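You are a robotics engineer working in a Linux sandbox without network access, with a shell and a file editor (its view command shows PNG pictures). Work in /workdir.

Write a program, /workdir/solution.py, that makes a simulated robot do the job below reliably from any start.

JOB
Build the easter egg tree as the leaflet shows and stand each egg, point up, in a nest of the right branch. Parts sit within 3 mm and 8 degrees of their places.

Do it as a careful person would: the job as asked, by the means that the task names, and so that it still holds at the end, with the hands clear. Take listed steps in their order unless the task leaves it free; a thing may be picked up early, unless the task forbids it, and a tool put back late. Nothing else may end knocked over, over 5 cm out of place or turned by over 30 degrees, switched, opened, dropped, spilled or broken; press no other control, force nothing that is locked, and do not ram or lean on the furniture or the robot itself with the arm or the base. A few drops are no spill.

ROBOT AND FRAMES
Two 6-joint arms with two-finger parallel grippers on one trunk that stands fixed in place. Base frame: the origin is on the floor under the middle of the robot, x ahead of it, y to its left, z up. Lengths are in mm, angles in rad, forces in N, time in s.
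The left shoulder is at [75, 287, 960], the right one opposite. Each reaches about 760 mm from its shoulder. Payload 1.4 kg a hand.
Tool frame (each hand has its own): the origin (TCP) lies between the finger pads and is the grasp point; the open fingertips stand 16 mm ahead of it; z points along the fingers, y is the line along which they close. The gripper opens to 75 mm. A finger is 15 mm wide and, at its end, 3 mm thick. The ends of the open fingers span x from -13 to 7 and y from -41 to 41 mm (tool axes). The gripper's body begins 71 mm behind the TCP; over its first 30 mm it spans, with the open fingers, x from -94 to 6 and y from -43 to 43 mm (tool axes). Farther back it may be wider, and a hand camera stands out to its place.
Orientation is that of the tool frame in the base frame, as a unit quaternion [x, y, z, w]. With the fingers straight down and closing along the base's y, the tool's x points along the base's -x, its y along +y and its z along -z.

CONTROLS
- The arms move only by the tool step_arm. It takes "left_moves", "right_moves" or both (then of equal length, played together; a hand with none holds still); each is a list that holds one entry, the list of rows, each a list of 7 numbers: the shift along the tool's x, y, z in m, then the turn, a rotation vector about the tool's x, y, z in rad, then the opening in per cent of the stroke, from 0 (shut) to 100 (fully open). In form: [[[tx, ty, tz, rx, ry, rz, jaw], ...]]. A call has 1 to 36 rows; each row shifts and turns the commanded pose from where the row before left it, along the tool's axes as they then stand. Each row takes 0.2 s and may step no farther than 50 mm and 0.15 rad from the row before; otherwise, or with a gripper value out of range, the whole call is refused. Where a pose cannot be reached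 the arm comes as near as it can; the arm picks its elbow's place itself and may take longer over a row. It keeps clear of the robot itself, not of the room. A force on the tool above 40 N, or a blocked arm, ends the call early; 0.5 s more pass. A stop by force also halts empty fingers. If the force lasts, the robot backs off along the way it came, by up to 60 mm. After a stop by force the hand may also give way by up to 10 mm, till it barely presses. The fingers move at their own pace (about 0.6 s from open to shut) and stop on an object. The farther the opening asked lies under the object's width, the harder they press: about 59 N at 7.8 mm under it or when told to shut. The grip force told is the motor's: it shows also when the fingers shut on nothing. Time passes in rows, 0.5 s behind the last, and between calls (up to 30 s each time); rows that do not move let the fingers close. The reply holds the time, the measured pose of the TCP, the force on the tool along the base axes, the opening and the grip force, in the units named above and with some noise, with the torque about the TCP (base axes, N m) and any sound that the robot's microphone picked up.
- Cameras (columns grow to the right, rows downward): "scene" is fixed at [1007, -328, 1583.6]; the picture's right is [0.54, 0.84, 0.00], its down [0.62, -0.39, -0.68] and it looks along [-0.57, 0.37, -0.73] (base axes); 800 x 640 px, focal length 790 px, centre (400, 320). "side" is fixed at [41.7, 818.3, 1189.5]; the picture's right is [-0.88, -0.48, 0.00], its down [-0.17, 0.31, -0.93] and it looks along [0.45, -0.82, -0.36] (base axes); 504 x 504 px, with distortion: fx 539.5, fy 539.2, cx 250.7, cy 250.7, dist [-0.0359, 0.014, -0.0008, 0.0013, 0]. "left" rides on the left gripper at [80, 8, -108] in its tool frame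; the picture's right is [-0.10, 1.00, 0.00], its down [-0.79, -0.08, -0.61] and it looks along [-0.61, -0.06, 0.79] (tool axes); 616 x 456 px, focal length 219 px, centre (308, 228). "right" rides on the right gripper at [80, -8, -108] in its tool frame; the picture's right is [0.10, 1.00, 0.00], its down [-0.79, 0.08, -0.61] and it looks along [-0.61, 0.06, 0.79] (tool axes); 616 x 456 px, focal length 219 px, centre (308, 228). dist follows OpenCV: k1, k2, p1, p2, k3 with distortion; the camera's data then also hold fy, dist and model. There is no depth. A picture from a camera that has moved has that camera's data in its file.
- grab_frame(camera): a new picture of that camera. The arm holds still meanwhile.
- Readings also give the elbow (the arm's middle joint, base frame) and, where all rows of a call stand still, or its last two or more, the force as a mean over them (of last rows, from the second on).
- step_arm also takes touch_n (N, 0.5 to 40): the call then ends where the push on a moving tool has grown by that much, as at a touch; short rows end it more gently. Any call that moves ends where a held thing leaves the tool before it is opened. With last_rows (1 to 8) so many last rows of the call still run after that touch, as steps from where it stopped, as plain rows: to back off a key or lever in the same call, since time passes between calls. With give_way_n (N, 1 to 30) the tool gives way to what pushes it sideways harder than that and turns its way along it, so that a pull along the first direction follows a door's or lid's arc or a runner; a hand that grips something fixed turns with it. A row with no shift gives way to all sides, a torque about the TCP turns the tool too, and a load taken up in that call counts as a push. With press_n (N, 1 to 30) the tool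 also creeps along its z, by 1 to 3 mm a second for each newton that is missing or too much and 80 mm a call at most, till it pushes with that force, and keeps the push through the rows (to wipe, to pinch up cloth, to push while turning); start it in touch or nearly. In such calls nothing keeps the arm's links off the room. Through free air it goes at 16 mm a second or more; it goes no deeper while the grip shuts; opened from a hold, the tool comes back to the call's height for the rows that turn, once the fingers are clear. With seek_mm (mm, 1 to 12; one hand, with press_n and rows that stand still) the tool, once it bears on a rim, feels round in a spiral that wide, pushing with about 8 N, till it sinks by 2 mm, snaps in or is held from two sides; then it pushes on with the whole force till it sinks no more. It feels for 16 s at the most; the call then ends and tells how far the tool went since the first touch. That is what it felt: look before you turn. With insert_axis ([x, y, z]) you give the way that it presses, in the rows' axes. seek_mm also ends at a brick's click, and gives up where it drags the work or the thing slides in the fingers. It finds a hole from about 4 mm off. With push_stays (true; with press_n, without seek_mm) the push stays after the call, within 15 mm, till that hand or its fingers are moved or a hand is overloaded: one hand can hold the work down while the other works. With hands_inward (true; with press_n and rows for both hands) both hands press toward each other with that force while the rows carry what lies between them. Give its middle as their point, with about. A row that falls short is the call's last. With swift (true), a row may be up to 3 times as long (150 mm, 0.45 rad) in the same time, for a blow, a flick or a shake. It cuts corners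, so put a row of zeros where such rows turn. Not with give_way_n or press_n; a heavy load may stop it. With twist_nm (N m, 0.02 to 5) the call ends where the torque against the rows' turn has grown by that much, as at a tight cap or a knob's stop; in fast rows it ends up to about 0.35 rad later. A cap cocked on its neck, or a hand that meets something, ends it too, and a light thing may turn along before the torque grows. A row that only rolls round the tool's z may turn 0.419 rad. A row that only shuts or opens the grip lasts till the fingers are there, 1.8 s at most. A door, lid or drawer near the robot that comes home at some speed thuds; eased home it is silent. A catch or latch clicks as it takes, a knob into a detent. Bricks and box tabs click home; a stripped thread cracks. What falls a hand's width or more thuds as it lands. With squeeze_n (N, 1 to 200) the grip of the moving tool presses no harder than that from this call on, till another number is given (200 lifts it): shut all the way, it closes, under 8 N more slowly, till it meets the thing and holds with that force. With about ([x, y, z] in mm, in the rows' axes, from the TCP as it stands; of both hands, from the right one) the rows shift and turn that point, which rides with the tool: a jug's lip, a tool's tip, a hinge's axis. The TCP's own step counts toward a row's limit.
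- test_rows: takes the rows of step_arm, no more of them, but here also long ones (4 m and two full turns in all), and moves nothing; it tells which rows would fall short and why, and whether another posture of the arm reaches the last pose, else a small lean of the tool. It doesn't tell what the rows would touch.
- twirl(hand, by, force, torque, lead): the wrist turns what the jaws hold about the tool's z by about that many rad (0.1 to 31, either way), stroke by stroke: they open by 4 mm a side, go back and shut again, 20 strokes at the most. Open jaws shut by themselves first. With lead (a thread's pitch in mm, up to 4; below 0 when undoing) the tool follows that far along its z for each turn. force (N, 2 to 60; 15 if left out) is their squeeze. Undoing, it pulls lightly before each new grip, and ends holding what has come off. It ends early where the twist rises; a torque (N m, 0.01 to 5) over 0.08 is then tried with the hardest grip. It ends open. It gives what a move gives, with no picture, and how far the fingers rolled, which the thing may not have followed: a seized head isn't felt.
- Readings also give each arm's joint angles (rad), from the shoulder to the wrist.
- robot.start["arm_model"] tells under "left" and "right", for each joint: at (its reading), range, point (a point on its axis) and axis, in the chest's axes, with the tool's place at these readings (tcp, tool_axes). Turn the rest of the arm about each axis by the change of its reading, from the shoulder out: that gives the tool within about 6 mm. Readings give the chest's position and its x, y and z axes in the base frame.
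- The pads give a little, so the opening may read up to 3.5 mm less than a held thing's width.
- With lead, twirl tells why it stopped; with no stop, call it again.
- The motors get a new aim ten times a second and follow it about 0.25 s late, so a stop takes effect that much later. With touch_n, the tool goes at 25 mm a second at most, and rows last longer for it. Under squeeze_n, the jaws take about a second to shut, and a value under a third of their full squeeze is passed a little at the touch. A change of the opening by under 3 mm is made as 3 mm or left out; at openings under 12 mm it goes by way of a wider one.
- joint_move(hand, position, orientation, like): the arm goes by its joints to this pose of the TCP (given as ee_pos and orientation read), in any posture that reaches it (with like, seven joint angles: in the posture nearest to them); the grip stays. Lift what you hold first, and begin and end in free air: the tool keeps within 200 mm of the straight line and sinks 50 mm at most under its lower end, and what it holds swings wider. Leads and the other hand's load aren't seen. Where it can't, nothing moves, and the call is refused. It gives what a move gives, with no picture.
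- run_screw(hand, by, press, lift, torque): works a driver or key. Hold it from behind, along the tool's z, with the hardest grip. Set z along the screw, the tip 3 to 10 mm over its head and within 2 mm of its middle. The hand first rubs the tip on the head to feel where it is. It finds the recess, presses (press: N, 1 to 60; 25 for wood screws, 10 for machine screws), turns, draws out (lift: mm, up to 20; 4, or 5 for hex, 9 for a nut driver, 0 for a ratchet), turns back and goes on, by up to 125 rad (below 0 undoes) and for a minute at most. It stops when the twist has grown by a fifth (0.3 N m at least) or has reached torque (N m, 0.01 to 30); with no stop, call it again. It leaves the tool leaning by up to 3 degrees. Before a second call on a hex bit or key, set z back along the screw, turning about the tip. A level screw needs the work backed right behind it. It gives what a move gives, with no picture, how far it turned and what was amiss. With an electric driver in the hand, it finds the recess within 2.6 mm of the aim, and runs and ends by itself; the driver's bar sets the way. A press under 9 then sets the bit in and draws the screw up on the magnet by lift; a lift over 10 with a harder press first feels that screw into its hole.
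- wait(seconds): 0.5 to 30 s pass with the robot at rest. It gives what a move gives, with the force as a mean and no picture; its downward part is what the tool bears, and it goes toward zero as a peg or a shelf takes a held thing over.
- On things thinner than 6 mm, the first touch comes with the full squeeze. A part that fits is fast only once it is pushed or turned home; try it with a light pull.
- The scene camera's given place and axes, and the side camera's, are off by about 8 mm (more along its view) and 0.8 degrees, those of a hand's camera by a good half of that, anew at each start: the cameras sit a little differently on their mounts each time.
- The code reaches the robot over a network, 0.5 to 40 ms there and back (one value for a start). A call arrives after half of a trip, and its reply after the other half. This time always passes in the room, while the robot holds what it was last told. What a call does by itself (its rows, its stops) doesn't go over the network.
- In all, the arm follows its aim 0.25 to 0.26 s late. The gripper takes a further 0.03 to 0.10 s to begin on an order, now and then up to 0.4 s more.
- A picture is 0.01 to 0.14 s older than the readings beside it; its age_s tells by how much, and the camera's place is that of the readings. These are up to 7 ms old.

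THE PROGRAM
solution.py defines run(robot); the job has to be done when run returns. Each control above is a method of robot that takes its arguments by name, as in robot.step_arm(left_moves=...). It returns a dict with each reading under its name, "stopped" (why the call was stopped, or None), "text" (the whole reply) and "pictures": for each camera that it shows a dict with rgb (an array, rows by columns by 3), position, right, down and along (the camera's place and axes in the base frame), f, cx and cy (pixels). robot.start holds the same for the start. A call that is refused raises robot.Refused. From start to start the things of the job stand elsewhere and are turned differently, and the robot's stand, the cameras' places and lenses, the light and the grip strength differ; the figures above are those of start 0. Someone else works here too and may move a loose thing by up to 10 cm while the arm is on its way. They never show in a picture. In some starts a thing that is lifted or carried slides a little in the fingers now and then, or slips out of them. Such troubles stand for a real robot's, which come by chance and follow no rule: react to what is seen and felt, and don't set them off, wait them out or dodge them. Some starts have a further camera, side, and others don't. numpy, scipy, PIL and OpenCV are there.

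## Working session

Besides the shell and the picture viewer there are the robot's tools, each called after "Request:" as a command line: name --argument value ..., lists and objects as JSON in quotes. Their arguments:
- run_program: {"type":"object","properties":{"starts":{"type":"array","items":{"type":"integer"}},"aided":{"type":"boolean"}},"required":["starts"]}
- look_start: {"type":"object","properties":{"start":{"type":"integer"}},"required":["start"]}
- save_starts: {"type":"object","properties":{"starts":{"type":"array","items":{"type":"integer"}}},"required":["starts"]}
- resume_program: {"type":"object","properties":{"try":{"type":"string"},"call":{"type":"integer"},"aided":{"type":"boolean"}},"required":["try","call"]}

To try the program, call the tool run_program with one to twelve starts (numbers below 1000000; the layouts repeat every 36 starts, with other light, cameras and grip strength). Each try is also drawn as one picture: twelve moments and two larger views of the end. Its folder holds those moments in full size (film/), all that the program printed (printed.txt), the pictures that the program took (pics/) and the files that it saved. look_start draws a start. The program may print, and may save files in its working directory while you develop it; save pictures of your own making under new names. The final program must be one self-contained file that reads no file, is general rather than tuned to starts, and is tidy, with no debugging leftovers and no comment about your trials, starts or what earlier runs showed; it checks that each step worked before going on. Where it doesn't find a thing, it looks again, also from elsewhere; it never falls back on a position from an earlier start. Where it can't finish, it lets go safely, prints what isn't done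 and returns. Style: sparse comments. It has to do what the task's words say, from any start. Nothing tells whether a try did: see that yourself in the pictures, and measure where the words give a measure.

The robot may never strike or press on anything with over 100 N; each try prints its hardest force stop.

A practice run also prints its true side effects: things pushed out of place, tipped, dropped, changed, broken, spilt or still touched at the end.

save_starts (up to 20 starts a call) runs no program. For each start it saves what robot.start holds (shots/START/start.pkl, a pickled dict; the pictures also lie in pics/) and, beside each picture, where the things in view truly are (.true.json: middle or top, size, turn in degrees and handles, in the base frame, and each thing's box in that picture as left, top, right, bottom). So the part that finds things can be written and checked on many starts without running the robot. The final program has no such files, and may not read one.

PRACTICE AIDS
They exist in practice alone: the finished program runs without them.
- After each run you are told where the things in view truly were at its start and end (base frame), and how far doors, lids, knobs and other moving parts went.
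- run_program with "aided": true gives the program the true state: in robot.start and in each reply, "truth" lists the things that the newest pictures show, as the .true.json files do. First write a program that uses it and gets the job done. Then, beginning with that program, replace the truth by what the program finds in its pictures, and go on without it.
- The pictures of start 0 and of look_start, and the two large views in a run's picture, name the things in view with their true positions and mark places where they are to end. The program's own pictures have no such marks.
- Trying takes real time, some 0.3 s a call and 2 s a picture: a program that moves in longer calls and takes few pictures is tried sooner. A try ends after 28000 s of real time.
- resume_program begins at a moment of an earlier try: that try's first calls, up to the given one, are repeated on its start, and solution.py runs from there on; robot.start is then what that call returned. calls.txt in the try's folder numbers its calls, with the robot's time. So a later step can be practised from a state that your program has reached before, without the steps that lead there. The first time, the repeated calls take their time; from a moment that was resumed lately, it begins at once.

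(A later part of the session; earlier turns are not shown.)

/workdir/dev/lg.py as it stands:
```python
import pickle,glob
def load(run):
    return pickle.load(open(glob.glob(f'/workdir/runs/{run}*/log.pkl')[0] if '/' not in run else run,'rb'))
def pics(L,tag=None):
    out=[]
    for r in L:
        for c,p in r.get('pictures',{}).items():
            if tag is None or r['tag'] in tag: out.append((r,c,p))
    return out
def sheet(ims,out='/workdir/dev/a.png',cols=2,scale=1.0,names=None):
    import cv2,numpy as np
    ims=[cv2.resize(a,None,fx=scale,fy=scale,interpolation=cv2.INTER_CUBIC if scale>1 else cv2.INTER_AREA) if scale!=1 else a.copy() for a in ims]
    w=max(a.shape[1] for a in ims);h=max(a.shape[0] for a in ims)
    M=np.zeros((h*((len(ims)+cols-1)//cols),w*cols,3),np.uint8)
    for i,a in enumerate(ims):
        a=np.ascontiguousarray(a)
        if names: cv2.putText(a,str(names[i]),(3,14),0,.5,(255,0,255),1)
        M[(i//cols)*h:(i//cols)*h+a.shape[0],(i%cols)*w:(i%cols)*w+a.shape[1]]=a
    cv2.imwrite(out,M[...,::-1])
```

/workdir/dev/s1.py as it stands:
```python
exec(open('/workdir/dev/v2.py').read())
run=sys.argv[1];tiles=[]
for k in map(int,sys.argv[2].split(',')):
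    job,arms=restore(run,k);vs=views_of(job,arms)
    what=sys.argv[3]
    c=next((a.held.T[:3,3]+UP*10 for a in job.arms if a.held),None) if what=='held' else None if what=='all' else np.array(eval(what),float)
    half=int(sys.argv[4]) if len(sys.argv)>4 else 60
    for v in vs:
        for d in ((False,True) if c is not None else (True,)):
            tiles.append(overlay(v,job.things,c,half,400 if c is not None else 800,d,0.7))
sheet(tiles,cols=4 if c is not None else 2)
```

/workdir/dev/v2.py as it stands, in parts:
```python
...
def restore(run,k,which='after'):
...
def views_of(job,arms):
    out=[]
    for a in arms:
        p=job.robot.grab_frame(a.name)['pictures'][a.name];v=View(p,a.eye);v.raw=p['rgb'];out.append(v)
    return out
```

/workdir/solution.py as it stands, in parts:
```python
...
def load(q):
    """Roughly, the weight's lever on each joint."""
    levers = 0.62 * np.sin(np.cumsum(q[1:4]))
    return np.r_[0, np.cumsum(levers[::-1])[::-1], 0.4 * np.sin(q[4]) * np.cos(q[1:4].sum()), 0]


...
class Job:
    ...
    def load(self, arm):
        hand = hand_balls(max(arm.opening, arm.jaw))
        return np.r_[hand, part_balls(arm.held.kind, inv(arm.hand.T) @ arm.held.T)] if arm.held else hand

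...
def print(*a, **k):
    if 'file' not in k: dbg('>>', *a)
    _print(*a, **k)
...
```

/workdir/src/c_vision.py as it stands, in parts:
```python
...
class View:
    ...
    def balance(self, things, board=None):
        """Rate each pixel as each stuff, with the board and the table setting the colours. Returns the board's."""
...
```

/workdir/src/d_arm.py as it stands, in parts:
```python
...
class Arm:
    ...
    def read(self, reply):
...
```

```bash
cd /workdir && for s in 20; do echo == $s; head -1 runs/009_start$s/log.txt | cut -c1-900; grep -n "PUT\|FORGET\|>>\|plan\|REPLY\|wide\|search" runs/009_start$s/log.txt | cut -c1-190 | head -90; done; sed -n 70,102p runs/009_start13/log.txt | cut -c1-200
```

```text
== 20
[4 4s] search 10.1s missing ['red egg'] fo [16.7 -1.1  0.1] lean 2.0 hd -10.9; pe [16.5 -1.6  0.2] lean 0.5 hd -10.5; lb [ 98.5 226.2   1.2] lean 0.1 hd 89.9; mb [ 18.9 221.9   0.1] lean 2.2 hd 88.3; sb [-91.8 220.9   2.2] lean 2.0 hd 132.9; re [  19.4 -179.1   -0.3] lean 0.3 hd -0.3; be [  15.3 -250.1    0.8] lean 0.6 hd -2.0; be [  97.9 -249.3   -0.5] lean 0.1 hd -3.6; ye [  16.1 -324.9    1.4] lean 0.5 hd -2.7; ye [  96.7 -324.9    1.6] lean 0.4 hd -2.4; tp [-123.  -100.9    1.4] lean 0.7 hd -6.7; tp [ -83.2 -187.9    0.7] lean 0.6 hd -2.9; tp [ -24.8 -388.4    2.5] lean 91.6 hd -54.3; bi [ -82.8 -320.4    0. ] lean 0.5 hd -0.5
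1:[4 4s] search 10.1s missing ['red egg'] fo [16.7 -1.1  0.1] lean 2.0 hd -10.9; pe [16.5 -1.6  0.2] lean 0.5 hd -10.5; lb [ 98.5 226.2   1.2] lean 0.1 hd 89.9; mb [ 18.9 221.9   0.1] lean 2
5:[6 20s] search 0.5s missing [] re [  98.1 -172.7   -0.3] lean 0.1 hd 0.0
6:[6 20s] plan 0.6s trunk piece [400.3   2.1 753.2] lean 0.7 hd -5.9 cost 1.1 left to peg [539.1 102.4 778.2] tilt 0 roll 0
7:[6 20s] plan 0.5s trunk piece [440.6 -84.5 752.8] lean 0.5 hd -1.5 cost 1.2 left to peg [539.1 102.4 778.2] tilt -20 roll 0
8:[6 20s] plan 0.1s trunk piece [ 500.5 -284.7  754.5] lean 91.6 hd -53.9 cost 3.9 right to peg [539.1 102.4 778.2] tilt -62 roll 0
150:[108 147s]   wide trunk piece share 0.78 [ 1.1 -0.1 -2.4] [ 0.2 -2.1  2.4]
200:[141 185s] >> the trunk piece does not go on to the peg
209:[150 199s]   wide trunk piece share 0.91 [ 0.8  3.  -0.1] [ 0.  -0.6 -0.6]
210:[150 199s] PUT trunk piece on board [ 1.7 -4.2 -0.1] lean 1.5 hd 74.2 holds False | tree leans []
211:[150 199s] plan 0.4s trunk piece [495.1 -10.5 751.9] lean 1.5 hd 74.6 cost 1.1 left to peg [541.2 101.3 778.4] tilt -20 roll 0
212:[150 199s] plan 0.5s trunk piece [442.4 -84.8 752.5] lean 0.6 hd -0.8 cost 1.2 left to peg [541.2 101.3 778.4] tilt -20 roll 0
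213:[150 199s] plan 0.1s trunk piece [ 500.  -284.9  754.6] lean 91.6 hd -53.7 cost 3.6 right to peg [541.2 101.3 778.4] tilt -55 roll 0
320:[229 297s]   wide trunk piece share 0.61 [0.1 0.1 0.1] [ 0.   0.  -0.2]
332:[236 308s]   wide trunk piece share 0.64 [0.2 0.5 0.6] [-0.   0.6 -0.1]
345:[243 320s]   wide trunk piece share 0.72 [-0.   0.3  0. ] [-2.1  2.7 -3.7]
356:[250 326s]   wide trunk piece share 0.64 [-0.  -0.1  0.2] [-0.1  0.1 -0.1]
361:[256 332s]   wide trunk piece share 0.60 [0.  0.  0.1] [-0.  0. -0.]
365:[260 336s]   wide trunk piece share 0.81 [ 5.3  9.4 10.5] [13.2 -8.8  7.2]
366:[260 336s] PUT trunk piece on peg [-0.5  0.7 11.3] lean 16.6 hd 97.3 holds False | tree leans []
367:[260 336s] plan 0.3s trunk piece [540.2 102.4 790.4] lean 16.6 hd 91.1 cost 0.9 left to peg [540.7 101.6 779.1] tilt -30 roll 0
418:[303 389s]   wide trunk piece share 0.86 [-0.1 -0.6 -1.7] [ 7.3 -6.   1.2]
438:[317 402s]   wide trunk piece share 0.79 [1.5 3.5 0.8] [ 6.7 -2.9 -1.6]
441:[320 405s]   wide trunk piece share 0.60 [ 0.1 -0.   0.1] [-0.  -0.1  0. ]
444:[323 409s]   wide trunk piece share 0.69 [2.8 5.5 0.8] [ 9.5 -2.9 -2. ]
448:[327 413s]   wide trunk piece share 0.80 [-2.3 -4.5 11.4] [17.1 -3.5 -3.3]
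449:[327 413s] PUT trunk piece on peg [ 0.1 -0.3 11.3] lean 15.8 hd 87.2 holds False | tree leans []
450:[327 413s] plan 0.3s trunk piece [539.2 101.5 790. ] lean 16.0 hd 80.1 cost 0.9 left to peg [539.1 101.6 778.7] tilt -30 roll 0
464:[342 435s] FORGET middle branch [540.7 323.8 752.5] lean 1.3 hd 87.1
483:[358 448s]   wide trunk piece share 0.69 [ 3.5 11.2  0.7] [ 2.2 -1.4  6.9]
484:[358 448s] PUT trunk piece on peg [-0.4  0.5 -0.4] lean 1.7 hd 97.0 holds False | tree leans []
487:[360 453s] search 0.3s missing [] mb [ 19.7 221.9  -0.6] lean 0.7 hd 89.9
488:[360 453s] plan 0.1s long branch [619.7 326.3 752.8] lean 0.2 hd 90.5 cost 4.0 left to trunk piece [540.3 102.  812.5] tilt 10 roll -11
503:[374 472s] >> the long branch is held awkwardly
512:[384 491s] PUT long branch on board [-2.8 -8.5  0.4] lean 1.1 hd 0.3 holds False | tree leans [0.1]
513:[384 491s] plan 0.1s long branch [431.  100.5 752.4] lean 1.1 hd 90.8 cost 1.2 left to trunk piece [540.4 101.4 812.4] tilt -30 roll 0
579:[437 554s] PUT long branch on trunk piece [-0.1 -0.9 -1.3] lean 1.9 hd -0.8 holds True | tree leans [0.7]
580:[437 554s] plan 0.3s trunk piece [443.3 -85.4 752.8] lean 0.3 hd 1.9 cost 1.3 left to trunk piece [541.   97.5 823.5] tilt -20 roll 0
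581:[437 554s] plan 0.1s trunk piece [ 503.4 -285.9  754. ] lean 91.4 hd -53.9 cost 2.4 right to trunk piece [541.   97.5 823.5] tilt -75 roll 0
593:[451 582s] FORGET blue egg [ 623.9 -148.6  751.9] lean 0.6 hd -2.2
594:[451 582s] FORGET yellow egg [ 622.9 -220.1  753.3] lean 0.2 hd -3.4
595:[451 582s] FORGET red egg [622.4 -72.4 752.8] lean 0.5 hd -3.4
603:[458 589s] FORGET red egg [543.4 -73.5 751.9] lean 0.6 hd 1.7
620:[469 600s] FORGET yellow egg [ 543.4 -220.3  752.8] lean 0.5 hd 0.4
637:[482 610s] FORGET middle branch [539.1 325.4 751.9] lean 0.5 hd 89.7
639:[482 610s] PUT trunk piece on trunk piece [ 2.6 -1.5 -1.6] lean 0.2 hd -0.5 holds False | tree leans [1.1 0.2]
642:[484 617s]   wide middle branch share 0.51 [-0.1 -0.1 -0.1] [-0.  -0.1 -0.1]
643:[484 617s]   wide yellow egg share 0.84 [ 0.2 -1.7  5.5] [-4.8 -7.9 12.1]
644:[484 617s]   wide yellow egg share 0.47 [-0.  -0.1 -0. ] [-0.  0.  0.]
645:[484 617s] search 3.3s missing [] mb [ 94.8 154.2  -0.3] lean 0.3 hd 90.8; re [  45.8 -160.5    0.5] lean 0.8 hd -4.6; re [ 148.5 -134.1   19.8] lean 93.2 hd -103.3; be [  44.3 -250.6   
646:[484 617s] plan 0.5s trunk piece [543.8  98.4 823. ] lean 1.3 hd -0.2 cost 2.4 left to trunk piece [541.3  99.7 824.5] tilt -20 roll 0
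648:[486 624s] FORGET middle branch [616.2 258.8 751.7] lean 0.3 hd 91.2
649:[486 624s] FORGET red egg [671.9 -29.5 771.9] lean 92.9 hd -103.1
660:[497 640s] FORGET blue egg [ 568.6 -146.4  751.9] lean 0.3 hd 0.5
661:[497 640s] FORGET yellow egg [ 646.5 -247.7  773.9] lean 88.0 hd 34.4
674:[506 650s]   wide trunk piece share 0.73 [-0.1  1.1 -0.6] [0.  0.3 0.1]
697:[527 668s] PUT trunk piece on trunk piece [ 0.8 -0.4 -0.6] lean 0.9 hd 93.9 holds True | tree leans [1.4 0.4]
700:[529 673s] search 1.3s missing [] mb [ 19.  222.8   0.1] lean 0.6 hd 89.7; re [  -9.4 -176.7   21.4] lean 87.4 hd -2.4; be [ 134.7 -294.9   21.2] lean 88.5 hd 163.9; ye [  98.2 -324.9   
701:[529 673s] plan 0.1s middle branch [539.9 326.9 752.1] lean 0.6 hd 90.1 cost 0.6 left to trunk piece [541.6 101.3 858.3] tilt -20 roll 0
743:[564 724s] FORGET yellow egg [ 580.5 -213.5  774. ] lean 79.7 hd -132.4
751:[571 729s] PUT middle branch on trunk piece [ 0.1 -0.4 -0.1] lean 0.3 hd -179.8 holds True | tree leans [1.1 0.2 0.6]
753:[573 733s] FORGET blue egg [ 544.5 -148.1  752.5] lean 2.2 hd -1.3
754:[573 733s] FORGET red egg [515.  -70.8 773.3] lean 84.5 hd -2.3
755:[573 733s] FORGET blue egg [ 659.2 -189.1  773.2] lean 87.9 hd 165.0
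757:[573 733s] search 1.2s missing ['yellow egg'] re [185.8  84.4 -12.1] lean 0.0 hd -0.7; be [ 145.2 -113.7    0.2] lean 0.0 hd -2.6; be [ 167.1 -166.3   19.9] lean 100.0 hd 166.7
759:[575 737s] FORGET red egg [569.3 -56.3 752.5] lean 0.8 hd -4.0
761:[575 737s]   wide red egg share 0.63 [0.  0.  0.1] [-0. -0. -0.]
762:[575 737s]   wide yellow egg share 0.57 [0.1 0.1 0.2] [-0.2 -0.  -0. ]
763:[575 737s] search 1.9s missing [] re [ 85.1 -80.6   0.6] lean 0.2 hd -0.7; ye [  80.2 -298.9    0.8] lean 0.5 hd -0.2
764:[575 737s] plan 0.1s trunk piece [ 503.  -286.4  753.9] lean 91.4 hd -54.1 cost 2.1 right to trunk piece [541.4 102.2 870. ] tilt -90 roll 0
766:[577 745s] FORGET trunk piece [ 502.7 -286.5  753.9] lean 91.4 hd -54.5
767:[577 745s] FORGET yellow egg [ 624.7 -223.9  752.2] lean 0.2 hd -2.2
768:[577 745s] FORGET yellow egg [ 604.8 -194.4  752.9] lean 0.5 hd 0.2
770:[577 745s] >> the trunk piece is not where it was
773:[579 749s]   wide yellow egg share 0.84 [-15.7   4.7  12.1] [14.  -7.2  1.5]
774:[579 749s]   wide trunk piece share 0.54 [-0.2  0.  -0.3] [-0.1 -0.1  0. ]
775:[579 749s] search 1.6s missing [] ye [  85.8 -376.9   37.9] lean 74.6 hd 137.0; ye [  -4.6 -343.9   20.7] lean 89.6 hd -129.1; tp [ -61.3 -490.6    1.8] lean 88.1 hd 105.7
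776:[579 749s] plan 5.5s trunk piece [ 464.7 -387.1  753.8] lean 88.1 hd 106.1 cost 8.0 right to trunk piece [540.5 100.6 870. ] tilt -75 roll 0
778:[581 764s] FORGET blue egg [690.5 -61.3 771.8] lean 99.9 hd 168.6
779:[581 764s] FORGET yellow egg [ 610.9 -272.4  789.9] lean 74.6 hd 137.4
780:[581 764s] FORGET trunk piece [ 464.8 -386.7  753.8] lean 88.1 hd 106.6
782:[581 764s] >> the trunk piece is not where it was
784:[583 771s] FORGET short branch [431.1 323.7 752.5] lean 0.9 hd 132.7
785:[583 771s] FORGET blue egg [668.2  -9.3 752.1] lean 0.0 hd -1.4
786:[583 771s] FORGET red egg [608.2  23.9 752.6] lean 0.2 hd -0.3
788:[583 771s]   wide short branch share 0.83 [0.9 6.2 1.1] [-1.7  0.  -3.5]
789:[583 771s]   wide red egg share 0.85 [  9.8 -15.    5.4] [-17.6  -6.2   7.1]
790:[583 771s]   wide blue egg share 0.92 [-16.5 -10.   23. ] [ 3.3 -4.3 -3.7]
791:[583 771s]   wide blue egg share 0.89 [ 3.  -0.1  4.3] [ 2.1 -4.4  3.5]
792:[583 771s]   wide yellow egg share 0.60 [ 0.1 -0.  -0.1] [ 0.  0. -0.]
793:[583 771s]   wide trunk piece share 0.49 [-0.1  0.  -0.1] [-0.   0.1  0. ]
[55 89s]   hit r err [ 0.4  0.2 -0.6]
[55 89s]   miss 0.64 h 2.9 [0.64, 0.25]
[57 89s] look#15 r 0.5mm 0.1deg l 0.3mm 0.0deg held [ 0.  0. -0.] [ 0.  -0.  -0.1] tp:238/70 0.7s
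[57 89s]   miss 0.54 h 2.8 [0.22, 0.54]
[58 92s]   dip r moved [-1.5 -1.  -6.2] F [-7.9 -5.7  2. ]
[58 92s]   miss 0.62 h -3.4 [0.2, 0.61]
[58 92s]   miss 0.62 h -3.4 [0.2, 0.61]
[58 92s]   miss 0.62 h -3.4 [0.2, 0.61]
[60 92s] look#16 r 0.6mm 0.1deg l 0.1mm 0.0deg held [ 0.2 -0.1  0.1] [ 0.1 -0.4  0.2] tp:235/71 0.6s
[60 92s]   miss 0.27 h -2.7 [0.07, 0.27]
[61 94s]   line r err [-0.3 -1.  11.6] F [7.  4.2 4.9]
[63 94s] look#17 r 0.4mm 0.1deg l 0.1mm 0.0deg held [0.2 0.1 0.1] [ 0.4 -0.7 -0. ] tp:234/70 0.6s
[64 96s]   line r err [-0.5 -1.5 12.4] F [1.  1.3 8.1]
[66 96s] look#18 r 0.8mm 0.1deg l 0.0mm 0.0deg held [0.  0.3 0. ] [ 0.3 -0.   0. ] tp:237/68 0.6s
[67 98s]   line r err [ 0.7 -2.   0. ] F [2.2 1.  7.4]
[69 98s] look#19 r 0.4mm 0.1deg l 0.0mm 0.0deg held [ 0.3 -0.   0.4] [-1.   0.6  0.6] tp:196/68 0.6s
[70 99s]   grip r (36.9,) 37.0 0.0
[71 101s]   line r err [-0.2  0.1 -4.8] F [ 0.6 -0.2 -3.2]
[73 101s] look#20 r 0.8mm 0.1deg l 0.0mm 0.0deg  0.7s
[73 101s] PUT trunk piece on peg [ 0.5 -2.4 -2.2] lean 0.9 hd -88.8 holds False | tree leans []
[73 101s] plan 1.0s trunk piece [439.2   7.2 776.9] lean 0.7 hd -89.4 cost 1.2 left to peg [438.7   9.5 779.1] tilt -10 roll 0
[75 113s] travel 0.6s left err [0.1 4.8 2.4]
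[76 113s] look#21 l 16.7mm 3.0deg  0.4s
[77 115s]   line l err [10.3 -3.8 27.3] F [ 5.2 -2.1 14.1]
[78 115s] look#22 l 1.8mm 0.1deg tp:142/57 0.3s
[79 118s]   hit l err [10.  -5.2 29.1]
[80 118s] look#23 l 2.1mm 0.2deg tp:141/55 0.3s
[81 120s]   hit l err [11.7 -4.2 29.2]
[82 120s] look#24 l 0.9mm 0.1deg  0.3s
[83 122s]   hit l err [12.6 -3.8 29.3]
[84 122s] look#25 l 0.4mm 0.1deg  0.3s
[85 124s]   hit l err [12.7 -4.  29.4]
[86 127s]   grip l (0,) 16.1 15.8
```

```bash
cd /workdir && ls dev | tr '\n' ' '; grep -l seek_mm dev/* runs/*/solution.py 2>/dev/null; ls shots | tr '\n' ' '; ls shots/20 shots/20/pics; python3 - <<'E'
import json,glob
for s in range(36):
    T={}
    for f in glob.glob(f'/workdir/shots/{s}/pics/*.true.json'):
        d=json.load(open(f))
        d=d if isinstance(d,list) else d.get('things',d)
        for t in d: T[(t['name'],tuple(t.get('centre',t.get('top',[]))))]=t
    if s==20: print(list(T.values())[:3])
    print(s,[(k[0][:6],[round(x) for x in k[1]],t.get('yaw'),t.get('tilt')) for k,t in T.items() if 'foot' in k[0] or 'trunk' in k[0] or 'bird' in k[0]])
E
```

```text
a.png a.txt b.png b_shapes_param.py base0.py base1.py cal.py cams.pkl cams0.pkl cams1.pkl cams2.pkl clean.py d1.py d2.py d3.py d4.py dry.py dry.txt dryall.sh expA.py fk.py hooks.py kin.py leaf.png lg.py list.py m_scene0.png m_scene1.png m_scene2.png mont.py px.pkl s1.py s2.py t1.py t10.py t10.txt t11.py t12.py t13.py t14.py t15.py t16.py t16a.txt t17.py t18.py t19.py t2.py t20.py t21.py t22.py t23.py t24.py t25.py t3.py t30.py t4.py t5.py t6.py t7.py t7.txt t8.py t9.py v0.py v1.py v2.py runs/007_start0/solution.py
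0 1 10 11 12 13 14 15 16 17 18 19 2 20 21 22 23 24 25 26 27 28 29 3 30 31 32 33 34 35 4 5 6 7 8 9 shots/20:
pics
start.pkl

shots/20/pics:
000_left.json
000_left.png
000_left.true.json
000_right.json
000_right.png
000_right.true.json
000_scene.json
000_scene.png
000_scene.true.json
000_side.json
000_side.png
000_side.true.json
0 [('trunk ', [317, -25, 783], 142.0, 0), ('trunk ', [340, -127, 783], -90.0, 0), ('trunk ', [340, -189, 783], -90.0, 0), ('wooden', [340, -260, 782], -90.0, 0), ('egg tr', [440, 60, 773], -90.0, 0)]
1 [('trunk ', [372, -49, 783], 93.0, 0), ('trunk ', [324, -83, 783], -68.0, 0), ('trunk ', [390, -239, 783], -90.0, 0), ('wooden', [390, -310, 782], -90.0, 0), ('egg tr', [490, 10, 773], -90.0, 0)]
2 [('trunk ', [291, 6, 783], 87.0, 0), ('trunk ', [340, -127, 783], -90.0, 0), ('trunk ', [340, -189, 783], -90.0, 0), ('wooden', [370, -376, 752], 85.0, 99), ('egg tr', [440, 60, 773], -90.0, 0)]
3 [('trunk ', [390, -15, 783], -90.0, 0), ('trunk ', [343, 17, 783], -84.0, 0), ('trunk ', [390, -139, 783], -90.0, 0), ('wooden', [390, -210, 782], -90.0, 0), ('egg tr', [490, 110, 773], -90.0, 0)]
4 [('trunk ', [327, -74, 754], 73.0, 90), ('trunk ', [440, -127, 783], -90.0, 0), ('trunk ', [498, -359, 753], 96.0, 90), ('wooden', [440, -260, 782], -90.0, 0), ('egg tr', [540, 60, 773], -90.0, 0)]
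5 [('trunk ', [335, -36, 783], -164.0, 0), ('trunk ', [339, -84, 783], -22.0, 0), ('trunk ', [390, -239, 783], -90.0, 0), ('wooden', [390, -310, 782], -90.0, 0), ('egg tr', [490, 10, 773], -90.0, 0)]
6 [('trunk ', [414, -13, 783], -32.0, 0), ('trunk ', [440, -127, 783], -90.0, 0), ('trunk ', [440, -189, 783], -90.0, 0), ('wooden', [440, -260, 782], -90.0, 0), ('egg tr', [540, 60, 773], -90.0, 0)]
7 [('trunk ', [390, -65, 783], -90.0, 0), ('trunk ', [390, -127, 783], -90.0, 0), ('trunk ', [390, -189, 783], -90.0, 0), ('wooden', [462, -365, 752], -93.0, 99), ('egg tr', [490, 60, 773], -90.0, 0)]
8 [('trunk ', [349, -109, 783], -179.0, 0), ('trunk ', [390, -227, 783], -90.0, 0), ('trunk ', [390, -289, 783], -90.0, 0), ('wooden', [390, -360, 782], -90.0, 0), ('egg tr', [490, -40, 773], -90.0, 0)]
9 [('trunk ', [339, 28, 783], -44.0, 0), ('trunk ', [390, -77, 783], -90.0, 0), ('trunk ', [310, -318, 754], -170.0, 90), ('wooden', [390, -210, 782], -90.0, 0), ('egg tr', [490, 110, 773], -90.0, 0)]
10 [('trunk ', [340, -65, 783], -90.0, 0), ('trunk ', [340, -127, 783], -90.0, 0), ('trunk ', [283, 14, 783], -159.0, 0), ('wooden', [340, -260, 782], -90.0, 0), ('egg tr', [440, 60, 773], -90.0, 0)]
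11 [('trunk ', [281, 94, 754], -86.0, 90), ('trunk ', [390, -27, 783], -90.0, 0), ('trunk ', [390, -89, 783], -90.0, 0), ('wooden', [390, -160, 782], -90.0, 0), ('egg tr', [490, 160, 773], -90.0, 0)]
12 [('trunk ', [326, -44, 783], 173.0, 0), ('trunk ', [435, -404, 753], 90.0, 90), ('trunk ', [349, -416, 753], -5.0, 93), ('wooden', [390, -310, 782], -90.0, 0), ('egg tr', [490, 10, 773], -90.0, 0)]
13 [('trunk ', [285, -38, 783], -52.0, 0), ('trunk ', [359, -421, 753], -173.0, 94), ('trunk ', [467, -410, 754], -180.0, 90), ('wooden', [340, -310, 782], -90.0, 0), ('egg tr', [440, 10, 773], -90.0, 0)]
14 [('trunk ', [417, -101, 783], -25.0, 0), ('trunk ', [440, -227, 783], -90.0, 0), ('trunk ', [583, -130, 783], 161.0, 0), ('wooden', [440, -360, 782], -90.0, 0), ('egg tr', [540, -40, 773], -90.0, 0)]
15 [('trunk ', [242, 76, 783], 77.0, 0), ('trunk ', [290, -27, 783], -90.0, 0), ('trunk ', [290, -89, 783], -90.0, 0), ('wooden', [290, -160, 782], -90.0, 0), ('egg tr', [390, 160, 773], -90.0, 0)]
16 [('trunk ', [234, 58, 753], 71.0, 94), ('trunk ', [340, -77, 783], -90.0, 0), ('trunk ', [308, 17, 783], -72.0, 0), ('wooden', [340, -210, 782], -90.0, 0), ('egg tr', [440, 110, 773], -90.0, 0)]
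17 [('trunk ', [440, -65, 783], -90.0, 0), ('trunk ', [408, -2, 783], -65.0, 0), ('trunk ', [440, -189, 783], -90.0, 0), ('wooden', [440, -260, 782], -90.0, 0), ('egg tr', [540, 60, 773], -90.0, 0)]
18 [('trunk ', [420, 14, 783], -14.0, 0), ('trunk ', [440, -77, 783], -90.0, 0), ('trunk ', [440, -139, 783], -90.0, 0), ('wooden', [440, -210, 782], -90.0, 0), ('egg tr', [540, 110, 773], -90.0, 0)]
19 [('trunk ', [284, -87, 783], -67.0, 0), ('trunk ', [340, -227, 783], -90.0, 0), ('trunk ', [340, -289, 783], -90.0, 0), ('wooden', [340, -360, 782], -90.0, 0), ('egg tr', [440, -40, 773], -90.0, 0)]
[{'name': 'trunk piece', 'centre': [400.0, 11.0, 783.0], 'size': [27.0, 27.0, 62.0], 'yaw': 85.0, 'tilt': 0, 'foot_top_z': [752.0, 814.0], 'box': [225, 197, 248, 226]}, {'name': 'long branch', 'centre': [620.0, 335.0, 760.0], 'size': [266.0, 46.0, 17.0], 'yaw': -90.0, 'tilt': 0, 'foot_top_z': [752.0, 769.0], 'box': [356, 253, 488, 285]}, {'name': 'red easter egg', 'centre': [620.0, -65.0, 779.0], 'size': [42.0, 42.0, 55.0], 'yaw': -90.0, 'tilt': 0, 'foot_top_z': [752.0, 807.0]}]
20 [('trunk ', [400, 11, 783], 85.0, 0), ('trunk ', [440, -77, 783], -90.0, 0), ('trunk ', [501, -310, 754], -177.0, 90), ('wooden', [440, -210, 782], -90.0, 0), ('egg tr', [540, 110, 773], -90.0, 0)]
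21 [('trunk ', [298, -262, 753], -88.0, 90), ('trunk ', [340, -27, 783], -90.0, 0), ('trunk ', [340, -89, 783], -90.0, 0), ('wooden', [340, -160, 782], -90.0, 0), ('egg tr', [440, 160, 773], -90.0, 0)]
22 [('trunk ', [349, 3, 783], -67.0, 0), ('trunk ', [390, -127, 783], -90.0, 0), ('trunk ', [390, -189, 783], -90.0, 0), ('wooden', [390, -260, 782], -90.0, 0), ('egg tr', [490, 60, 773], -90.0, 0)]
23 [('trunk ', [347, -82, 783], -10.0, 0), ('trunk ', [390, -177, 783], -90.0, 0), ('trunk ', [474, -421, 753], 171.0, 94), ('wooden', [390, -310, 782], -90.0, 0), ('egg tr', [490, 10, 773], -90.0, 0)]
24 [('trunk ', [308, -412, 753], -172.0, 90), ('trunk ', [358, -42, 783], 95.0, 0), ('trunk ', [390, -239, 783], -90.0, 0), ('wooden', [390, -310, 782], -90.0, 0), ('egg tr', [490, 10, 773], -90.0, 0)]
25 [('trunk ', [403, -3, 783], 120.0, 0), ('trunk ', [440, -127, 783], -90.0, 0), ('trunk ', [440, -189, 783], -90.0, 0), ('wooden', [440, -260, 782], -90.0, 0), ('egg tr', [540, 60, 773], -90.0, 0)]
26 [('trunk ', [273, -4, 783], -176.0, 0), ('trunk ', [290, -127, 783], -90.0, 0), ('trunk ', [290, -189, 783], -90.0, 0), ('wooden', [290, -260, 782], -90.0, 0), ('egg tr', [390, 60, 773], -90.0, 0)]
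27 [('trunk ', [231, 108, 783], -71.0, 0), ('trunk ', [257, -258, 753], -82.0, 90), ('trunk ', [331, -261, 753], -174.0, 90), ('wooden', [290, -160, 782], -90.0, 0), ('egg tr', [390, 160, 773], -90.0, 0)]
28 [('trunk ', [290, -15, 783], -90.0, 0), ('trunk ', [290, -77, 783], -90.0, 0), ('trunk ', [225, 27, 783], -60.0, 0), ('wooden', [290, -210, 782], -90.0, 0), ('egg tr', [390, 110, 773], -90.0, 0)]
29 [('trunk ', [359, -133, 783], -71.0, 0), ('trunk ', [539, -135, 783], -134.0, 0), ('trunk ', [390, -289, 783], -90.0, 0), ('wooden', [390, -360, 782], -90.0, 0), ('egg tr', [490, -40, 773], -90.0, 0)]
30 [('trunk ', [440, -65, 783], -90.0, 0), ('trunk ', [423, -351, 753], 90.0, 90), ('trunk ', [440, -189, 783], -90.0, 0), ('wooden', [385, -11, 782], -68.0, 0), ('egg tr', [540, 60, 773], -90.0, 0)]
31 [('trunk ', [390, -165, 783], -90.0, 0), ('trunk ', [373, -89, 783], -52.0, 0), ('trunk ', [321, -471, 753], 12.0, 94), ('wooden', [390, -360, 782], -90.0, 0), ('egg tr', [490, -40, 773], -90.0, 0)]
32 [('trunk ', [294, 81, 783], 155.0, 0), ('trunk ', [340, -27, 783], -90.0, 0), ('trunk ', [340, -89, 783], -90.0, 0), ('wooden', [340, -160, 782], -90.0, 0), ('egg tr', [440, 160, 773], -90.0, 0)]
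33 [('trunk ', [371, -117, 783], 9.0, 0), ('trunk ', [357, -468, 754], -5.0, 90), ('trunk ', [390, -289, 783], -90.0, 0), ('wooden', [390, -360, 782], -90.0, 0), ('egg tr', [490, -40, 773], -90.0, 0)]
34 [('trunk ', [263, 115, 783], -164.0, 0), ('trunk ', [290, -27, 783], -90.0, 0), ('trunk ', [290, -89, 783], -90.0, 0), ('wooden', [290, -160, 782], -90.0, 0), ('egg tr', [390, 160, 773], -90.0, 0)]
35 [('trunk ', [290, -115, 783], -90.0, 0), ('trunk ', [257, -70, 783], 57.0, 0), ('trunk ', [411, -406, 754], -7.0, 90), ('wooden', [290, -310, 782], -90.0, 0), ('egg tr', [390, 10, 773], -90.0, 0)]
```

```bash
cd /workdir && grep -n -B25 -A25 seek_mm runs/007_start0/solution.py | cut -c1-200 | head -120; ls runs/007_start0; tail -40 runs/007_start0/log.txt | cut -c1-250; cut -c1-250 runs/007_start0/printed.txt | tail -30
```

```text
1-import numpy as np
2-from scipy.spatial.transform import Rotation
3-def run(robot):
4-    r=robot.start;h='right'
5-    p0=np.array(r[h+'_ee_pos'])
6-    def show(t,r): print(t,np.round(np.array(r[h+'_ee_pos'])-p0,1),r[h+'_contact_force'],r['stopped'],r['time'],[k for k in r if len(k)>30], r['text'][-200:] if t=='seek' else '')
7-    R=Rotation.from_quat(r[h+'_orientation']).as_matrix();d=R.T@[0,0,-1]
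8-    for k in range(4):
9-        r=robot.step_arm(right_moves=[[[*(d*.004),0,0,0,0]]*2+[[0]*7]*2]);show('down8',r)
10-        if r[h+'_ee_pos'][2]-p0[2]<-8: break
11-    robot.grab_frame(camera='right');robot.grab_frame(camera='left')
12-    if r[h+'_ee_pos'][2]-p0[2]>-8:
13:        r=robot.step_arm(right_moves=[[[0]*7]*5],press_n=10,seek_mm=3,insert_axis=list(map(float,d)));show('seek',r)
14-        robot.grab_frame(camera='right');robot.grab_frame(camera='left')
calls.txt
film
film.png
pics
printed.txt
solution.py
down8 [ 0.9  0.7 -7.4] [0.6, 1.2, 2.0] None 84.5 ["right joints allow a turn about the tool's z of"] 
down8 [  0.6   1.1 -14.4] [0.1, 1.4, 2.6] None 85.9 ["right joints allow a turn about the tool's z of"] tail: cannot open 'runs/007_start0/log.txt' for reading: No such file or directory
```

```bash
cd /workdir && export OMP_NUM_THREADS=1 && cat > dev/s3.py <<'E'
exec(open('/workdir/dev/v2.py').read())
PAL=np.uint8([(90,160,140),(250,230,190),(130,80,30),(120,0,60),(0,120,0),(170,150,0),(255,0,0),(0,60,255),(255,255,0),(255,255,255),(60,60,60),(0,0,0)])
tiles=[]
for a in sys.argv[1:]:
    s,k=a.split(':');job,arms=restore('009_start'+s if len(s)<3 else s,int(k));vs=views_of(job,arms)
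    for arm,v in list(zip(arms,vs))[-1:]:
        v.balance(job.things,arm.tone)
        lab=np.where(v.odds.max(0)<1,11,v.odds.argmax(0))
        tiles+=[v.raw,PAL[lab]]
sheet(tiles,cols=4,scale=0.75)
E
python3 dev/s3.py 0:62 3:60 6:12 8:17 13:20 15:109 20:69 27:140
```

```text
(no output)
```

View /workdir/dev/a.png

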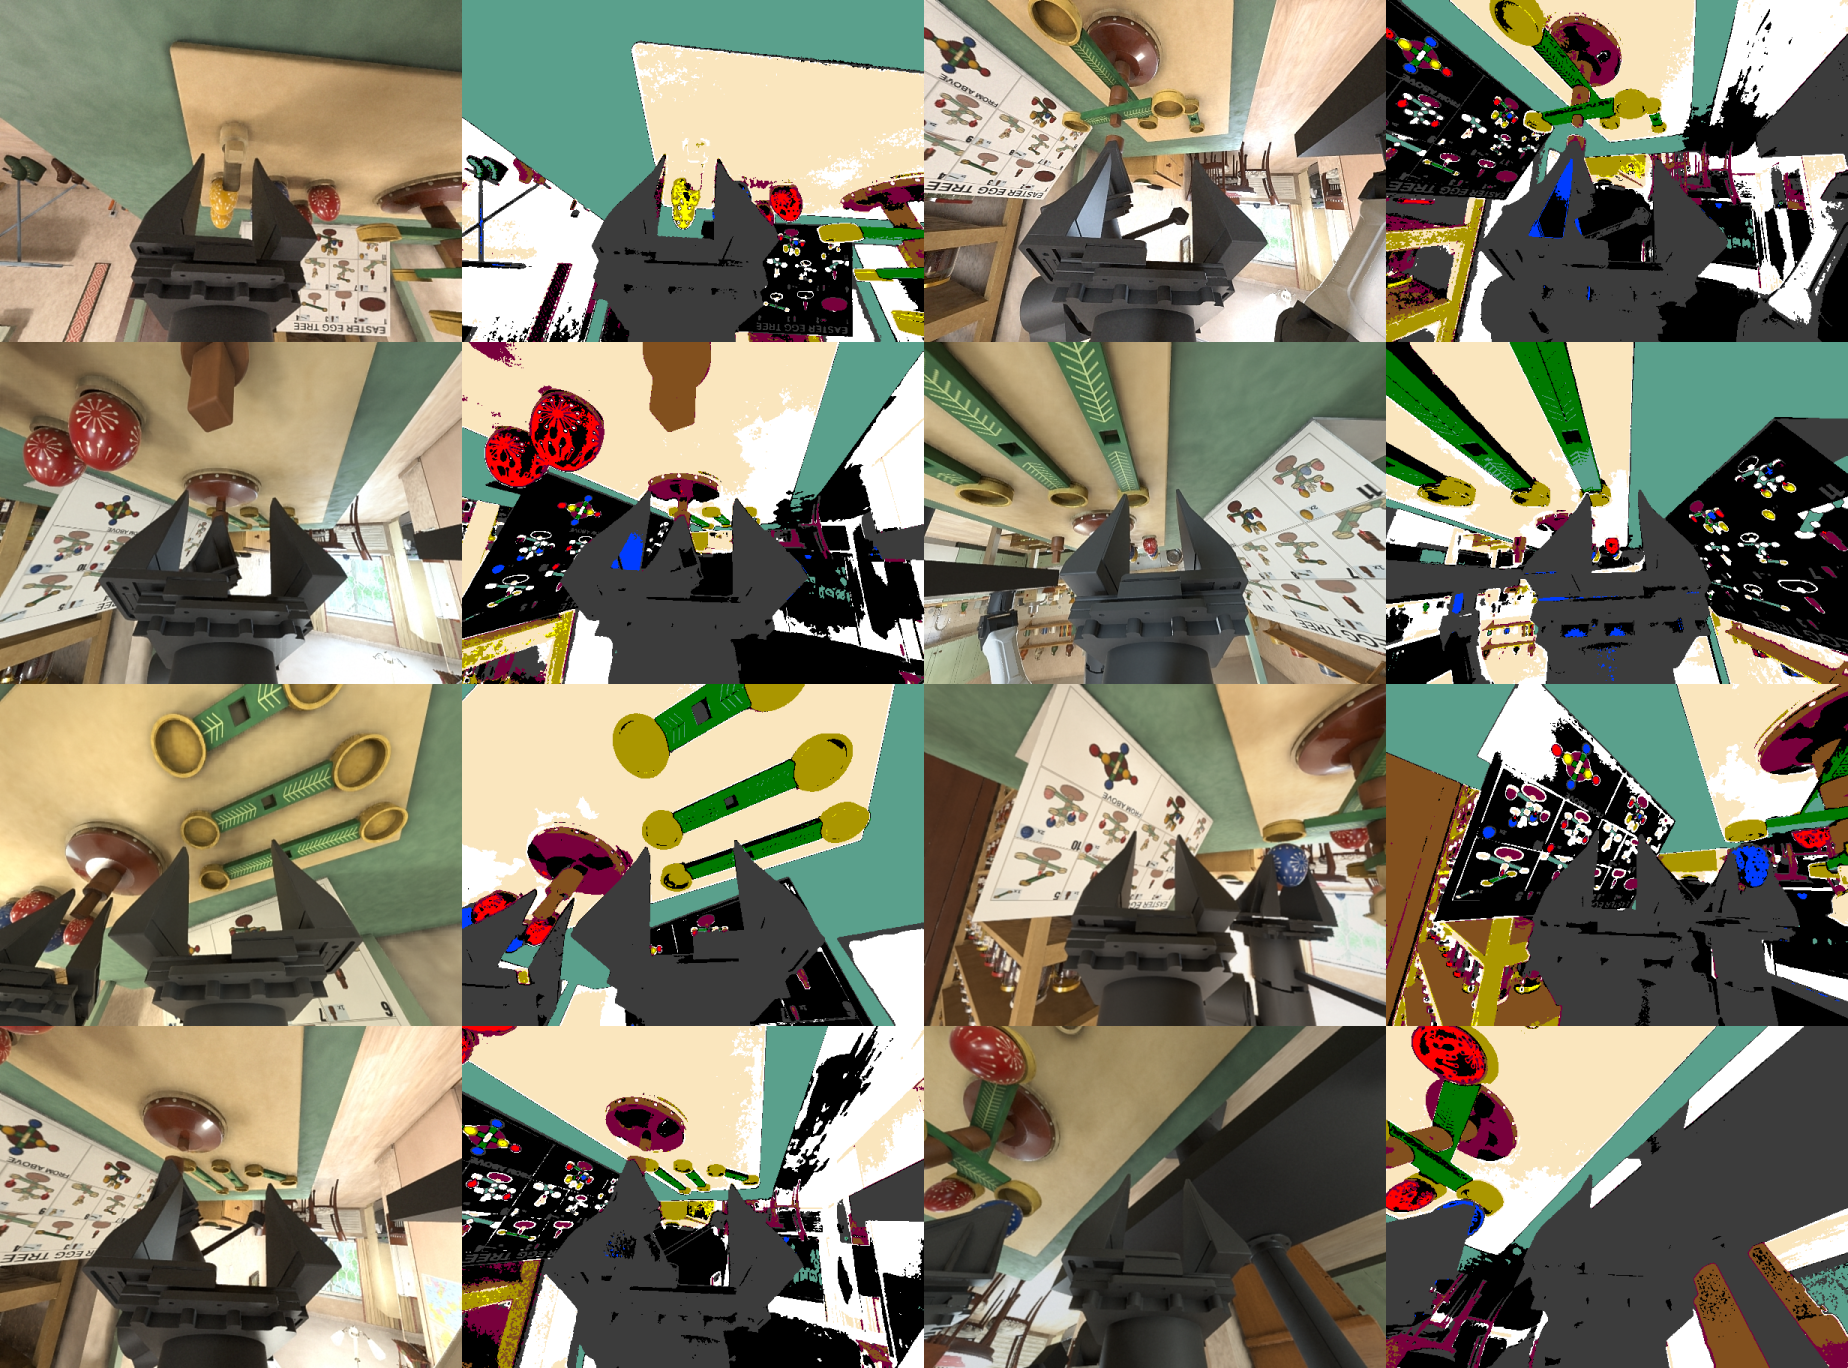

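```bash
cd /workdir && export OMP_NUM_THREADS=1 && for s in 0 15 27; do echo == $s; grep -n "bird" runs/009_start$s/log.txt | head -8 | cut -c1-160;  grep -n "look#.*held.* bi:" runs/009_start$s/log.txt | head -6 | cut -c1-200; done
```

```text
== 0
1:[4 4s] search 10.8s missing ['bird'] fo [19.4 -0.8 -0.5] lean 1.5 hd 2.0; pe [19.7 -0.2 -0.6] lean 0.3 hd 0.5; lb [100.  225.1   0.3] lean 0.5 hd 90.0; mb [ 2
215:[194 280s] FORGET bird [ 346.4 -260.4  751.9] lean 1.0 hd -1.1
219:[196 285s] plan 0.1s bird [ 345.3 -258.4  752.8] lean 1.0 hd -0.6 cost 6.1 right to board [ 397.3 -161.1  752. ] tilt -20 roll 0
234:[210 303s] PUT bird on board [-0.9  0.5  1. ] lean 0.3 hd 0.6 holds True | tree leans [0.1 0.1 0.2 0.7 0.7 0.8]
235:[210 303s] plan 0.1s bird [ 396.4 -160.6  753. ] lean 0.3 hd -0.3 cost 2.2 left to trunk piece [451.4  58.7 915.5] tilt -30 roll 0
307:[264 389s]   wide bird share 0.59 [ 5.5 -0.5  2. ] [-2.6 -4.7  5.3]
379:[313 450s]   wide bird share 0.57 [  2.7 -12.6  19.1] [-15.9  -3.6  -1.5]
380:[313 450s] PUT bird on trunk piece [  0.5 -14.5  19.3] lean 15.9 hd -1.7 holds False | tree leans [2.5 2.8 4.  5.3 4.9 5.1]
14:[12 31s] look#4 r 0.3mm 0.1deg held [-0.5  0.2  0.1] [ 0.2  0.  -0.8] fo:41/59 mb:48/48 sb:16/56 tp:23/48 bi:351/53 0.5s
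228:[205 298s] look#65 r 1.1mm 0.1deg held [-0.9 -0.4  0.2] [-0.4 -0.1  0.3] bi:178/78 0.3s
230:[207 300s] look#66 r 0.3mm 0.1deg held [-0.7 -0.1  0.6] [-0.1  0.3  0. ] bi:181/80 0.3s
251:[228 338s] look#74 l 1.4mm 0.2deg r 2.8mm 0.2deg held [0.3 0.  1.7] [ 0.6 -0.5  1.7] bi:285/64 0.6s
253:[231 340s] look#75 l 1.1mm 0.2deg r 0.8mm 0.0deg held [ 0.2 -0.1  0.7] [-0.1  0.4  0.1] bi:292/66 0.6s
264:[238 351s] look#76 l 1.0mm 0.1deg r 0.5mm 0.0deg held [ 0.  0. -0.] [-0.1  0.  -0.2] bi:302/51 0.6s
== 15
1:[4 3s] search 9.8s missing ['bird'] fo [19.1  0.9  0.3] lean 2.3 hd -1.2; pe [19.6  0.1  0.2] lean 0.2 hd 1.0; lb [100.2 224.9   0.2] lean 1.2 hd 89.9; mb [ 2
219:[202 312s] FORGET bird [ 293.1 -157.9  751.9] lean 0.3 hd -0.0
223:[204 316s] plan 0.2s bird [ 292.4 -156.1  752.5] lean 0.9 hd 0.5 cost 13.5 right to board [271.3  -2.8 752. ] tilt 10 roll 0
240:[220 341s] PUT bird on board [2.5 1.9 0.6] lean 0.6 hd -1.1 holds False | tree leans [0.2 1.1 0.2 0.5 0.5 0.4]
241:[220 341s] plan 0.2s bird [269.4  -0.4 752.6] lean 0.6 hd 89.5 cost inf
242:[220 341s] FORGET bird [269.4  -0.4 752.6] lean 0.6 hd 89.5
243:[220 341s] >> no hold takes the bird to its place
246:[222 346s] search 0.4s missing ['bird'] 
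196:[183 298s] look#55 l 1.1mm 0.2deg r 3.5mm 0.4deg held [ 0.2  0.2 -2.6] [ 0.  -0.6  0.1] sb:436/82 bi:19/47 0.7s
201:[189 302s] look#57 l 0.4mm 0.1deg r 0.1mm 0.0deg held [ 0. -0. -0.] [-0.1  0.   0. ] sb:433/83 bi:19/58 0.7s
205:[192 305s] look#58 l 0.2mm 0.0deg r 0.1mm 0.0deg held [-0. -0.  0.] [ 0.  0. -0.] sb:436/87 bi:19/58 0.6s
234:[215 336s] look#67 r 0.9mm 0.3deg held [-0.1  0.6 -0.3] [-0.3  0.7  1.2] fo:26/50 bi:312/69 0.3s
236:[217 338s] look#68 r 0.4mm 0.1deg held [-0.3 -0.1  0.1] [ 0.2  0.2 -0.6] fo:25/52 bi:313/74 0.3s
261:[234 370s] look#76 r 0.1mm 0.0deg held [-0.2 -0.1  0. ] [-0.9 -0.7  0.4] bi:174/39 0.3s
== 27
1:[4 3s] search 9.4s missing ['bird'] fo [18.8  0.8  0.4] lean 2.0 hd 0.8; pe [19.3 -0.1  0.3] lean 1.1 hd 1.7; lb [100.  224.9   0.7] lean 1.3 hd 89.9; mb [ 20
291:[249 404s] FORGET bird [ 305.  -156.8  752.1] lean 0.7 hd 0.9
295:[251 409s] plan 0.3s bird [ 303.8 -155.6  752. ] lean 0.7 hd 2.5 cost 11.7 right to board [280.8  -1.6 752. ] tilt 0 roll 0
310:[265 432s] PUT bird on board [-1.9 -0.4 -0. ] lean 0.8 hd -0.2 holds True | tree leans [0.5 1.7 0.3 1.5 0.6 0.5]
311:[265 432s] plan 0.2s bird [281.2  -3.5 752. ] lean 0.8 hd 90.9 cost 7.6 right to trunk piece [396.9 164.8 916. ] tilt -50 roll 0
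370:[311 502s] PUT bird on trunk piece [-0.2 -0.3 -0.7] lean 0.9 hd 0.2 holds True | tree leans [0.9 0.5 0.9 0.8 0.4 1.1]
220:[185 309s] look#58 r 0.3mm 0.1deg held [-0.   0.3  0.2] [ 1.1 -0.3  0.1] bi:204/55 0.3s
301:[257 420s] look#79 r 0.2mm 0.0deg held [-0.  -0.6  0.1] [-0.6 -0.8 -0.3] fo:60/55 bi:306/55 0.3s
304:[260 427s] look#80 r 3.5mm 0.3deg held [-0.7  0.1  0.1] [ 0.4  0.4 -0.2] bi:309/65 0.3s
306:[262 429s] look#81 r 0.5mm 0.2deg held [-0.2 -0.   0.1] [ 0.1  0.1 -0. ] bi:306/65 0.3s
323:[279 462s] look#87 r 3.8mm 0.6deg l 1.6mm 0.3deg held [0.8 0.2 0.3] [ 0.2  0.9 -0.7] bi:301/70 0.6s
325:[282 464s] look#88 r 0.9mm 0.2deg l 0.2mm 0.0deg held [ 0.  -0.   0.2] [-0.2 -0.   0. ] bi:294/61 0.7s
```

```bash
cd /workdir && export OMP_NUM_THREADS=1 && python3 dev/s1.py 009_start0 75,78 held 70 && cp dev/a.png dev/b.png && python3 dev/s1.py 009_start27 88 held 70 && python3 -c "
import cv2,numpy as np
cv2.imwrite('/workdir/dev/a.png',np.r_[cv2.imread('/workdir/dev/b.png'),cv2.imread('/workdir/dev/a.png')])"; sed -n 250,330p runs/009_start0/log.txt | grep -v "hit\|look" | cut -c1-150
```

```text
[226 338s] watch 0.5s right True eye-target [   7.7 -254.    72.3]
[229 340s]   line l err [-0.7 -0.3  1.9] F [ 6.6 -4.   2.6]
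[232 343s]   miss 0.91 h 4.8 [0.92, 0.89]
[233 345s]   miss 3.10 h 9.9 [3.1, 0.08]
[234 347s]   miss 3.29 h 9.6 [3.28, -0.66]
[235 349s]   miss 4.69 h 9.9 [4.67, -1.9]
[236 351s]   miss 2.11 h 9.3 [2.1, -1.34]
[238 351s]   miss 0.81 h 8.7 [-0.69, -0.8]
[239 353s]   miss 2.97 h 8.3 [2.97, -0.22]
[240 355s]   miss 1.48 h 7.9 [1.48, -0.12]
[241 358s]   miss 2.26 h 7.0 [2.25, -1.17]
[242 360s]   miss 1.27 h 2.6 [1.01, -1.28]
[243 362s]   miss 1.20 h 2.9 [0.54, -1.21]
[245 362s]   miss 2.08 h 2.5 [-2.08, 0.1]
[246 364s]   miss 0.90 h 2.7 [-0.26, -0.9]
[248 364s]   miss 1.77 h 2.6 [-1.79, -0.61]
[249 367s]   miss 1.30 h 6.3 [1.31, 0.08]
[250 369s]   miss 1.38 h 5.7 [-1.35, 0.84]
[251 371s]   miss 2.16 h 5.5 [2.14, -0.56]
[252 373s]   dip l moved [ 3.6 -2.2 -0.8] F [-4.9  4.3  6.1]
[252 373s]   miss 6.08 h 4.8 [5.97, -2.85]
[253 374s]   line l err [ 0.2 -0.1 11.3] F [ 5.4 -4.6  5.4]
[253 374s]   miss 0.37 h 4.4 [0.36, -0.2]
[254 376s]   line l err [ 4.7 -3.2 11.6] F [-1.   0.4 10.8]
[254 376s]   miss 5.42 h 4.7 [5.29, -3.41]
[255 377s]   line l err [ 4.8 -3.7 -5.3] F [-5.4  3.   0.4]
[258 380s]   miss 3.56 h 3.9 [3.45, -2.46]
[259 382s]   miss 1.78 h 2.6 [-0.56, 1.81]
[260 384s]   miss 1.26 h 0.8 [-0.32, 1.27]
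[261 386s]   miss 1.87 h -0.6 [0.59, 1.85]
[262 389s]   miss 1.06 h -1.4 [-1.05, 0.25]
[264 389s]   wide bird share 0.59 [ 5.5 -0.5  2. ] [-2.6 -4.7  5.3]
[264 389s]   miss 6.15 h -0.1 [6.06, -1.92]
[265 393s]   miss 2.33 h -2.1 [-2.31, 0.35]
[266 395s]   miss 2.15 h -2.4 [-2.11, 0.83]
[267 397s]   miss 2.47 h -2.2 [-2.44, 0.59]
[268 399s]   miss 3.36 h -1.4 [-3.32, 0.88]
[269 401s]   miss 3.85 h -1.3 [-3.77, 1.75]
[271 401s]   miss 2.61 h -2.0 [-2.59, 0.44]
[272 404s]   miss 1.18 h 11.3 [-0.37, -1.16]
[273 406s]   miss 1.14 h 11.3 [0.64, -1.17]
[275 406s]   miss 2.94 h 12.2 [-2.98, -1.58]
[276 408s]   miss 2.91 h 12.3 [0.96, -2.94]
[277 410s]   miss 4.01 h 12.3 [3.96, -2.46]
```

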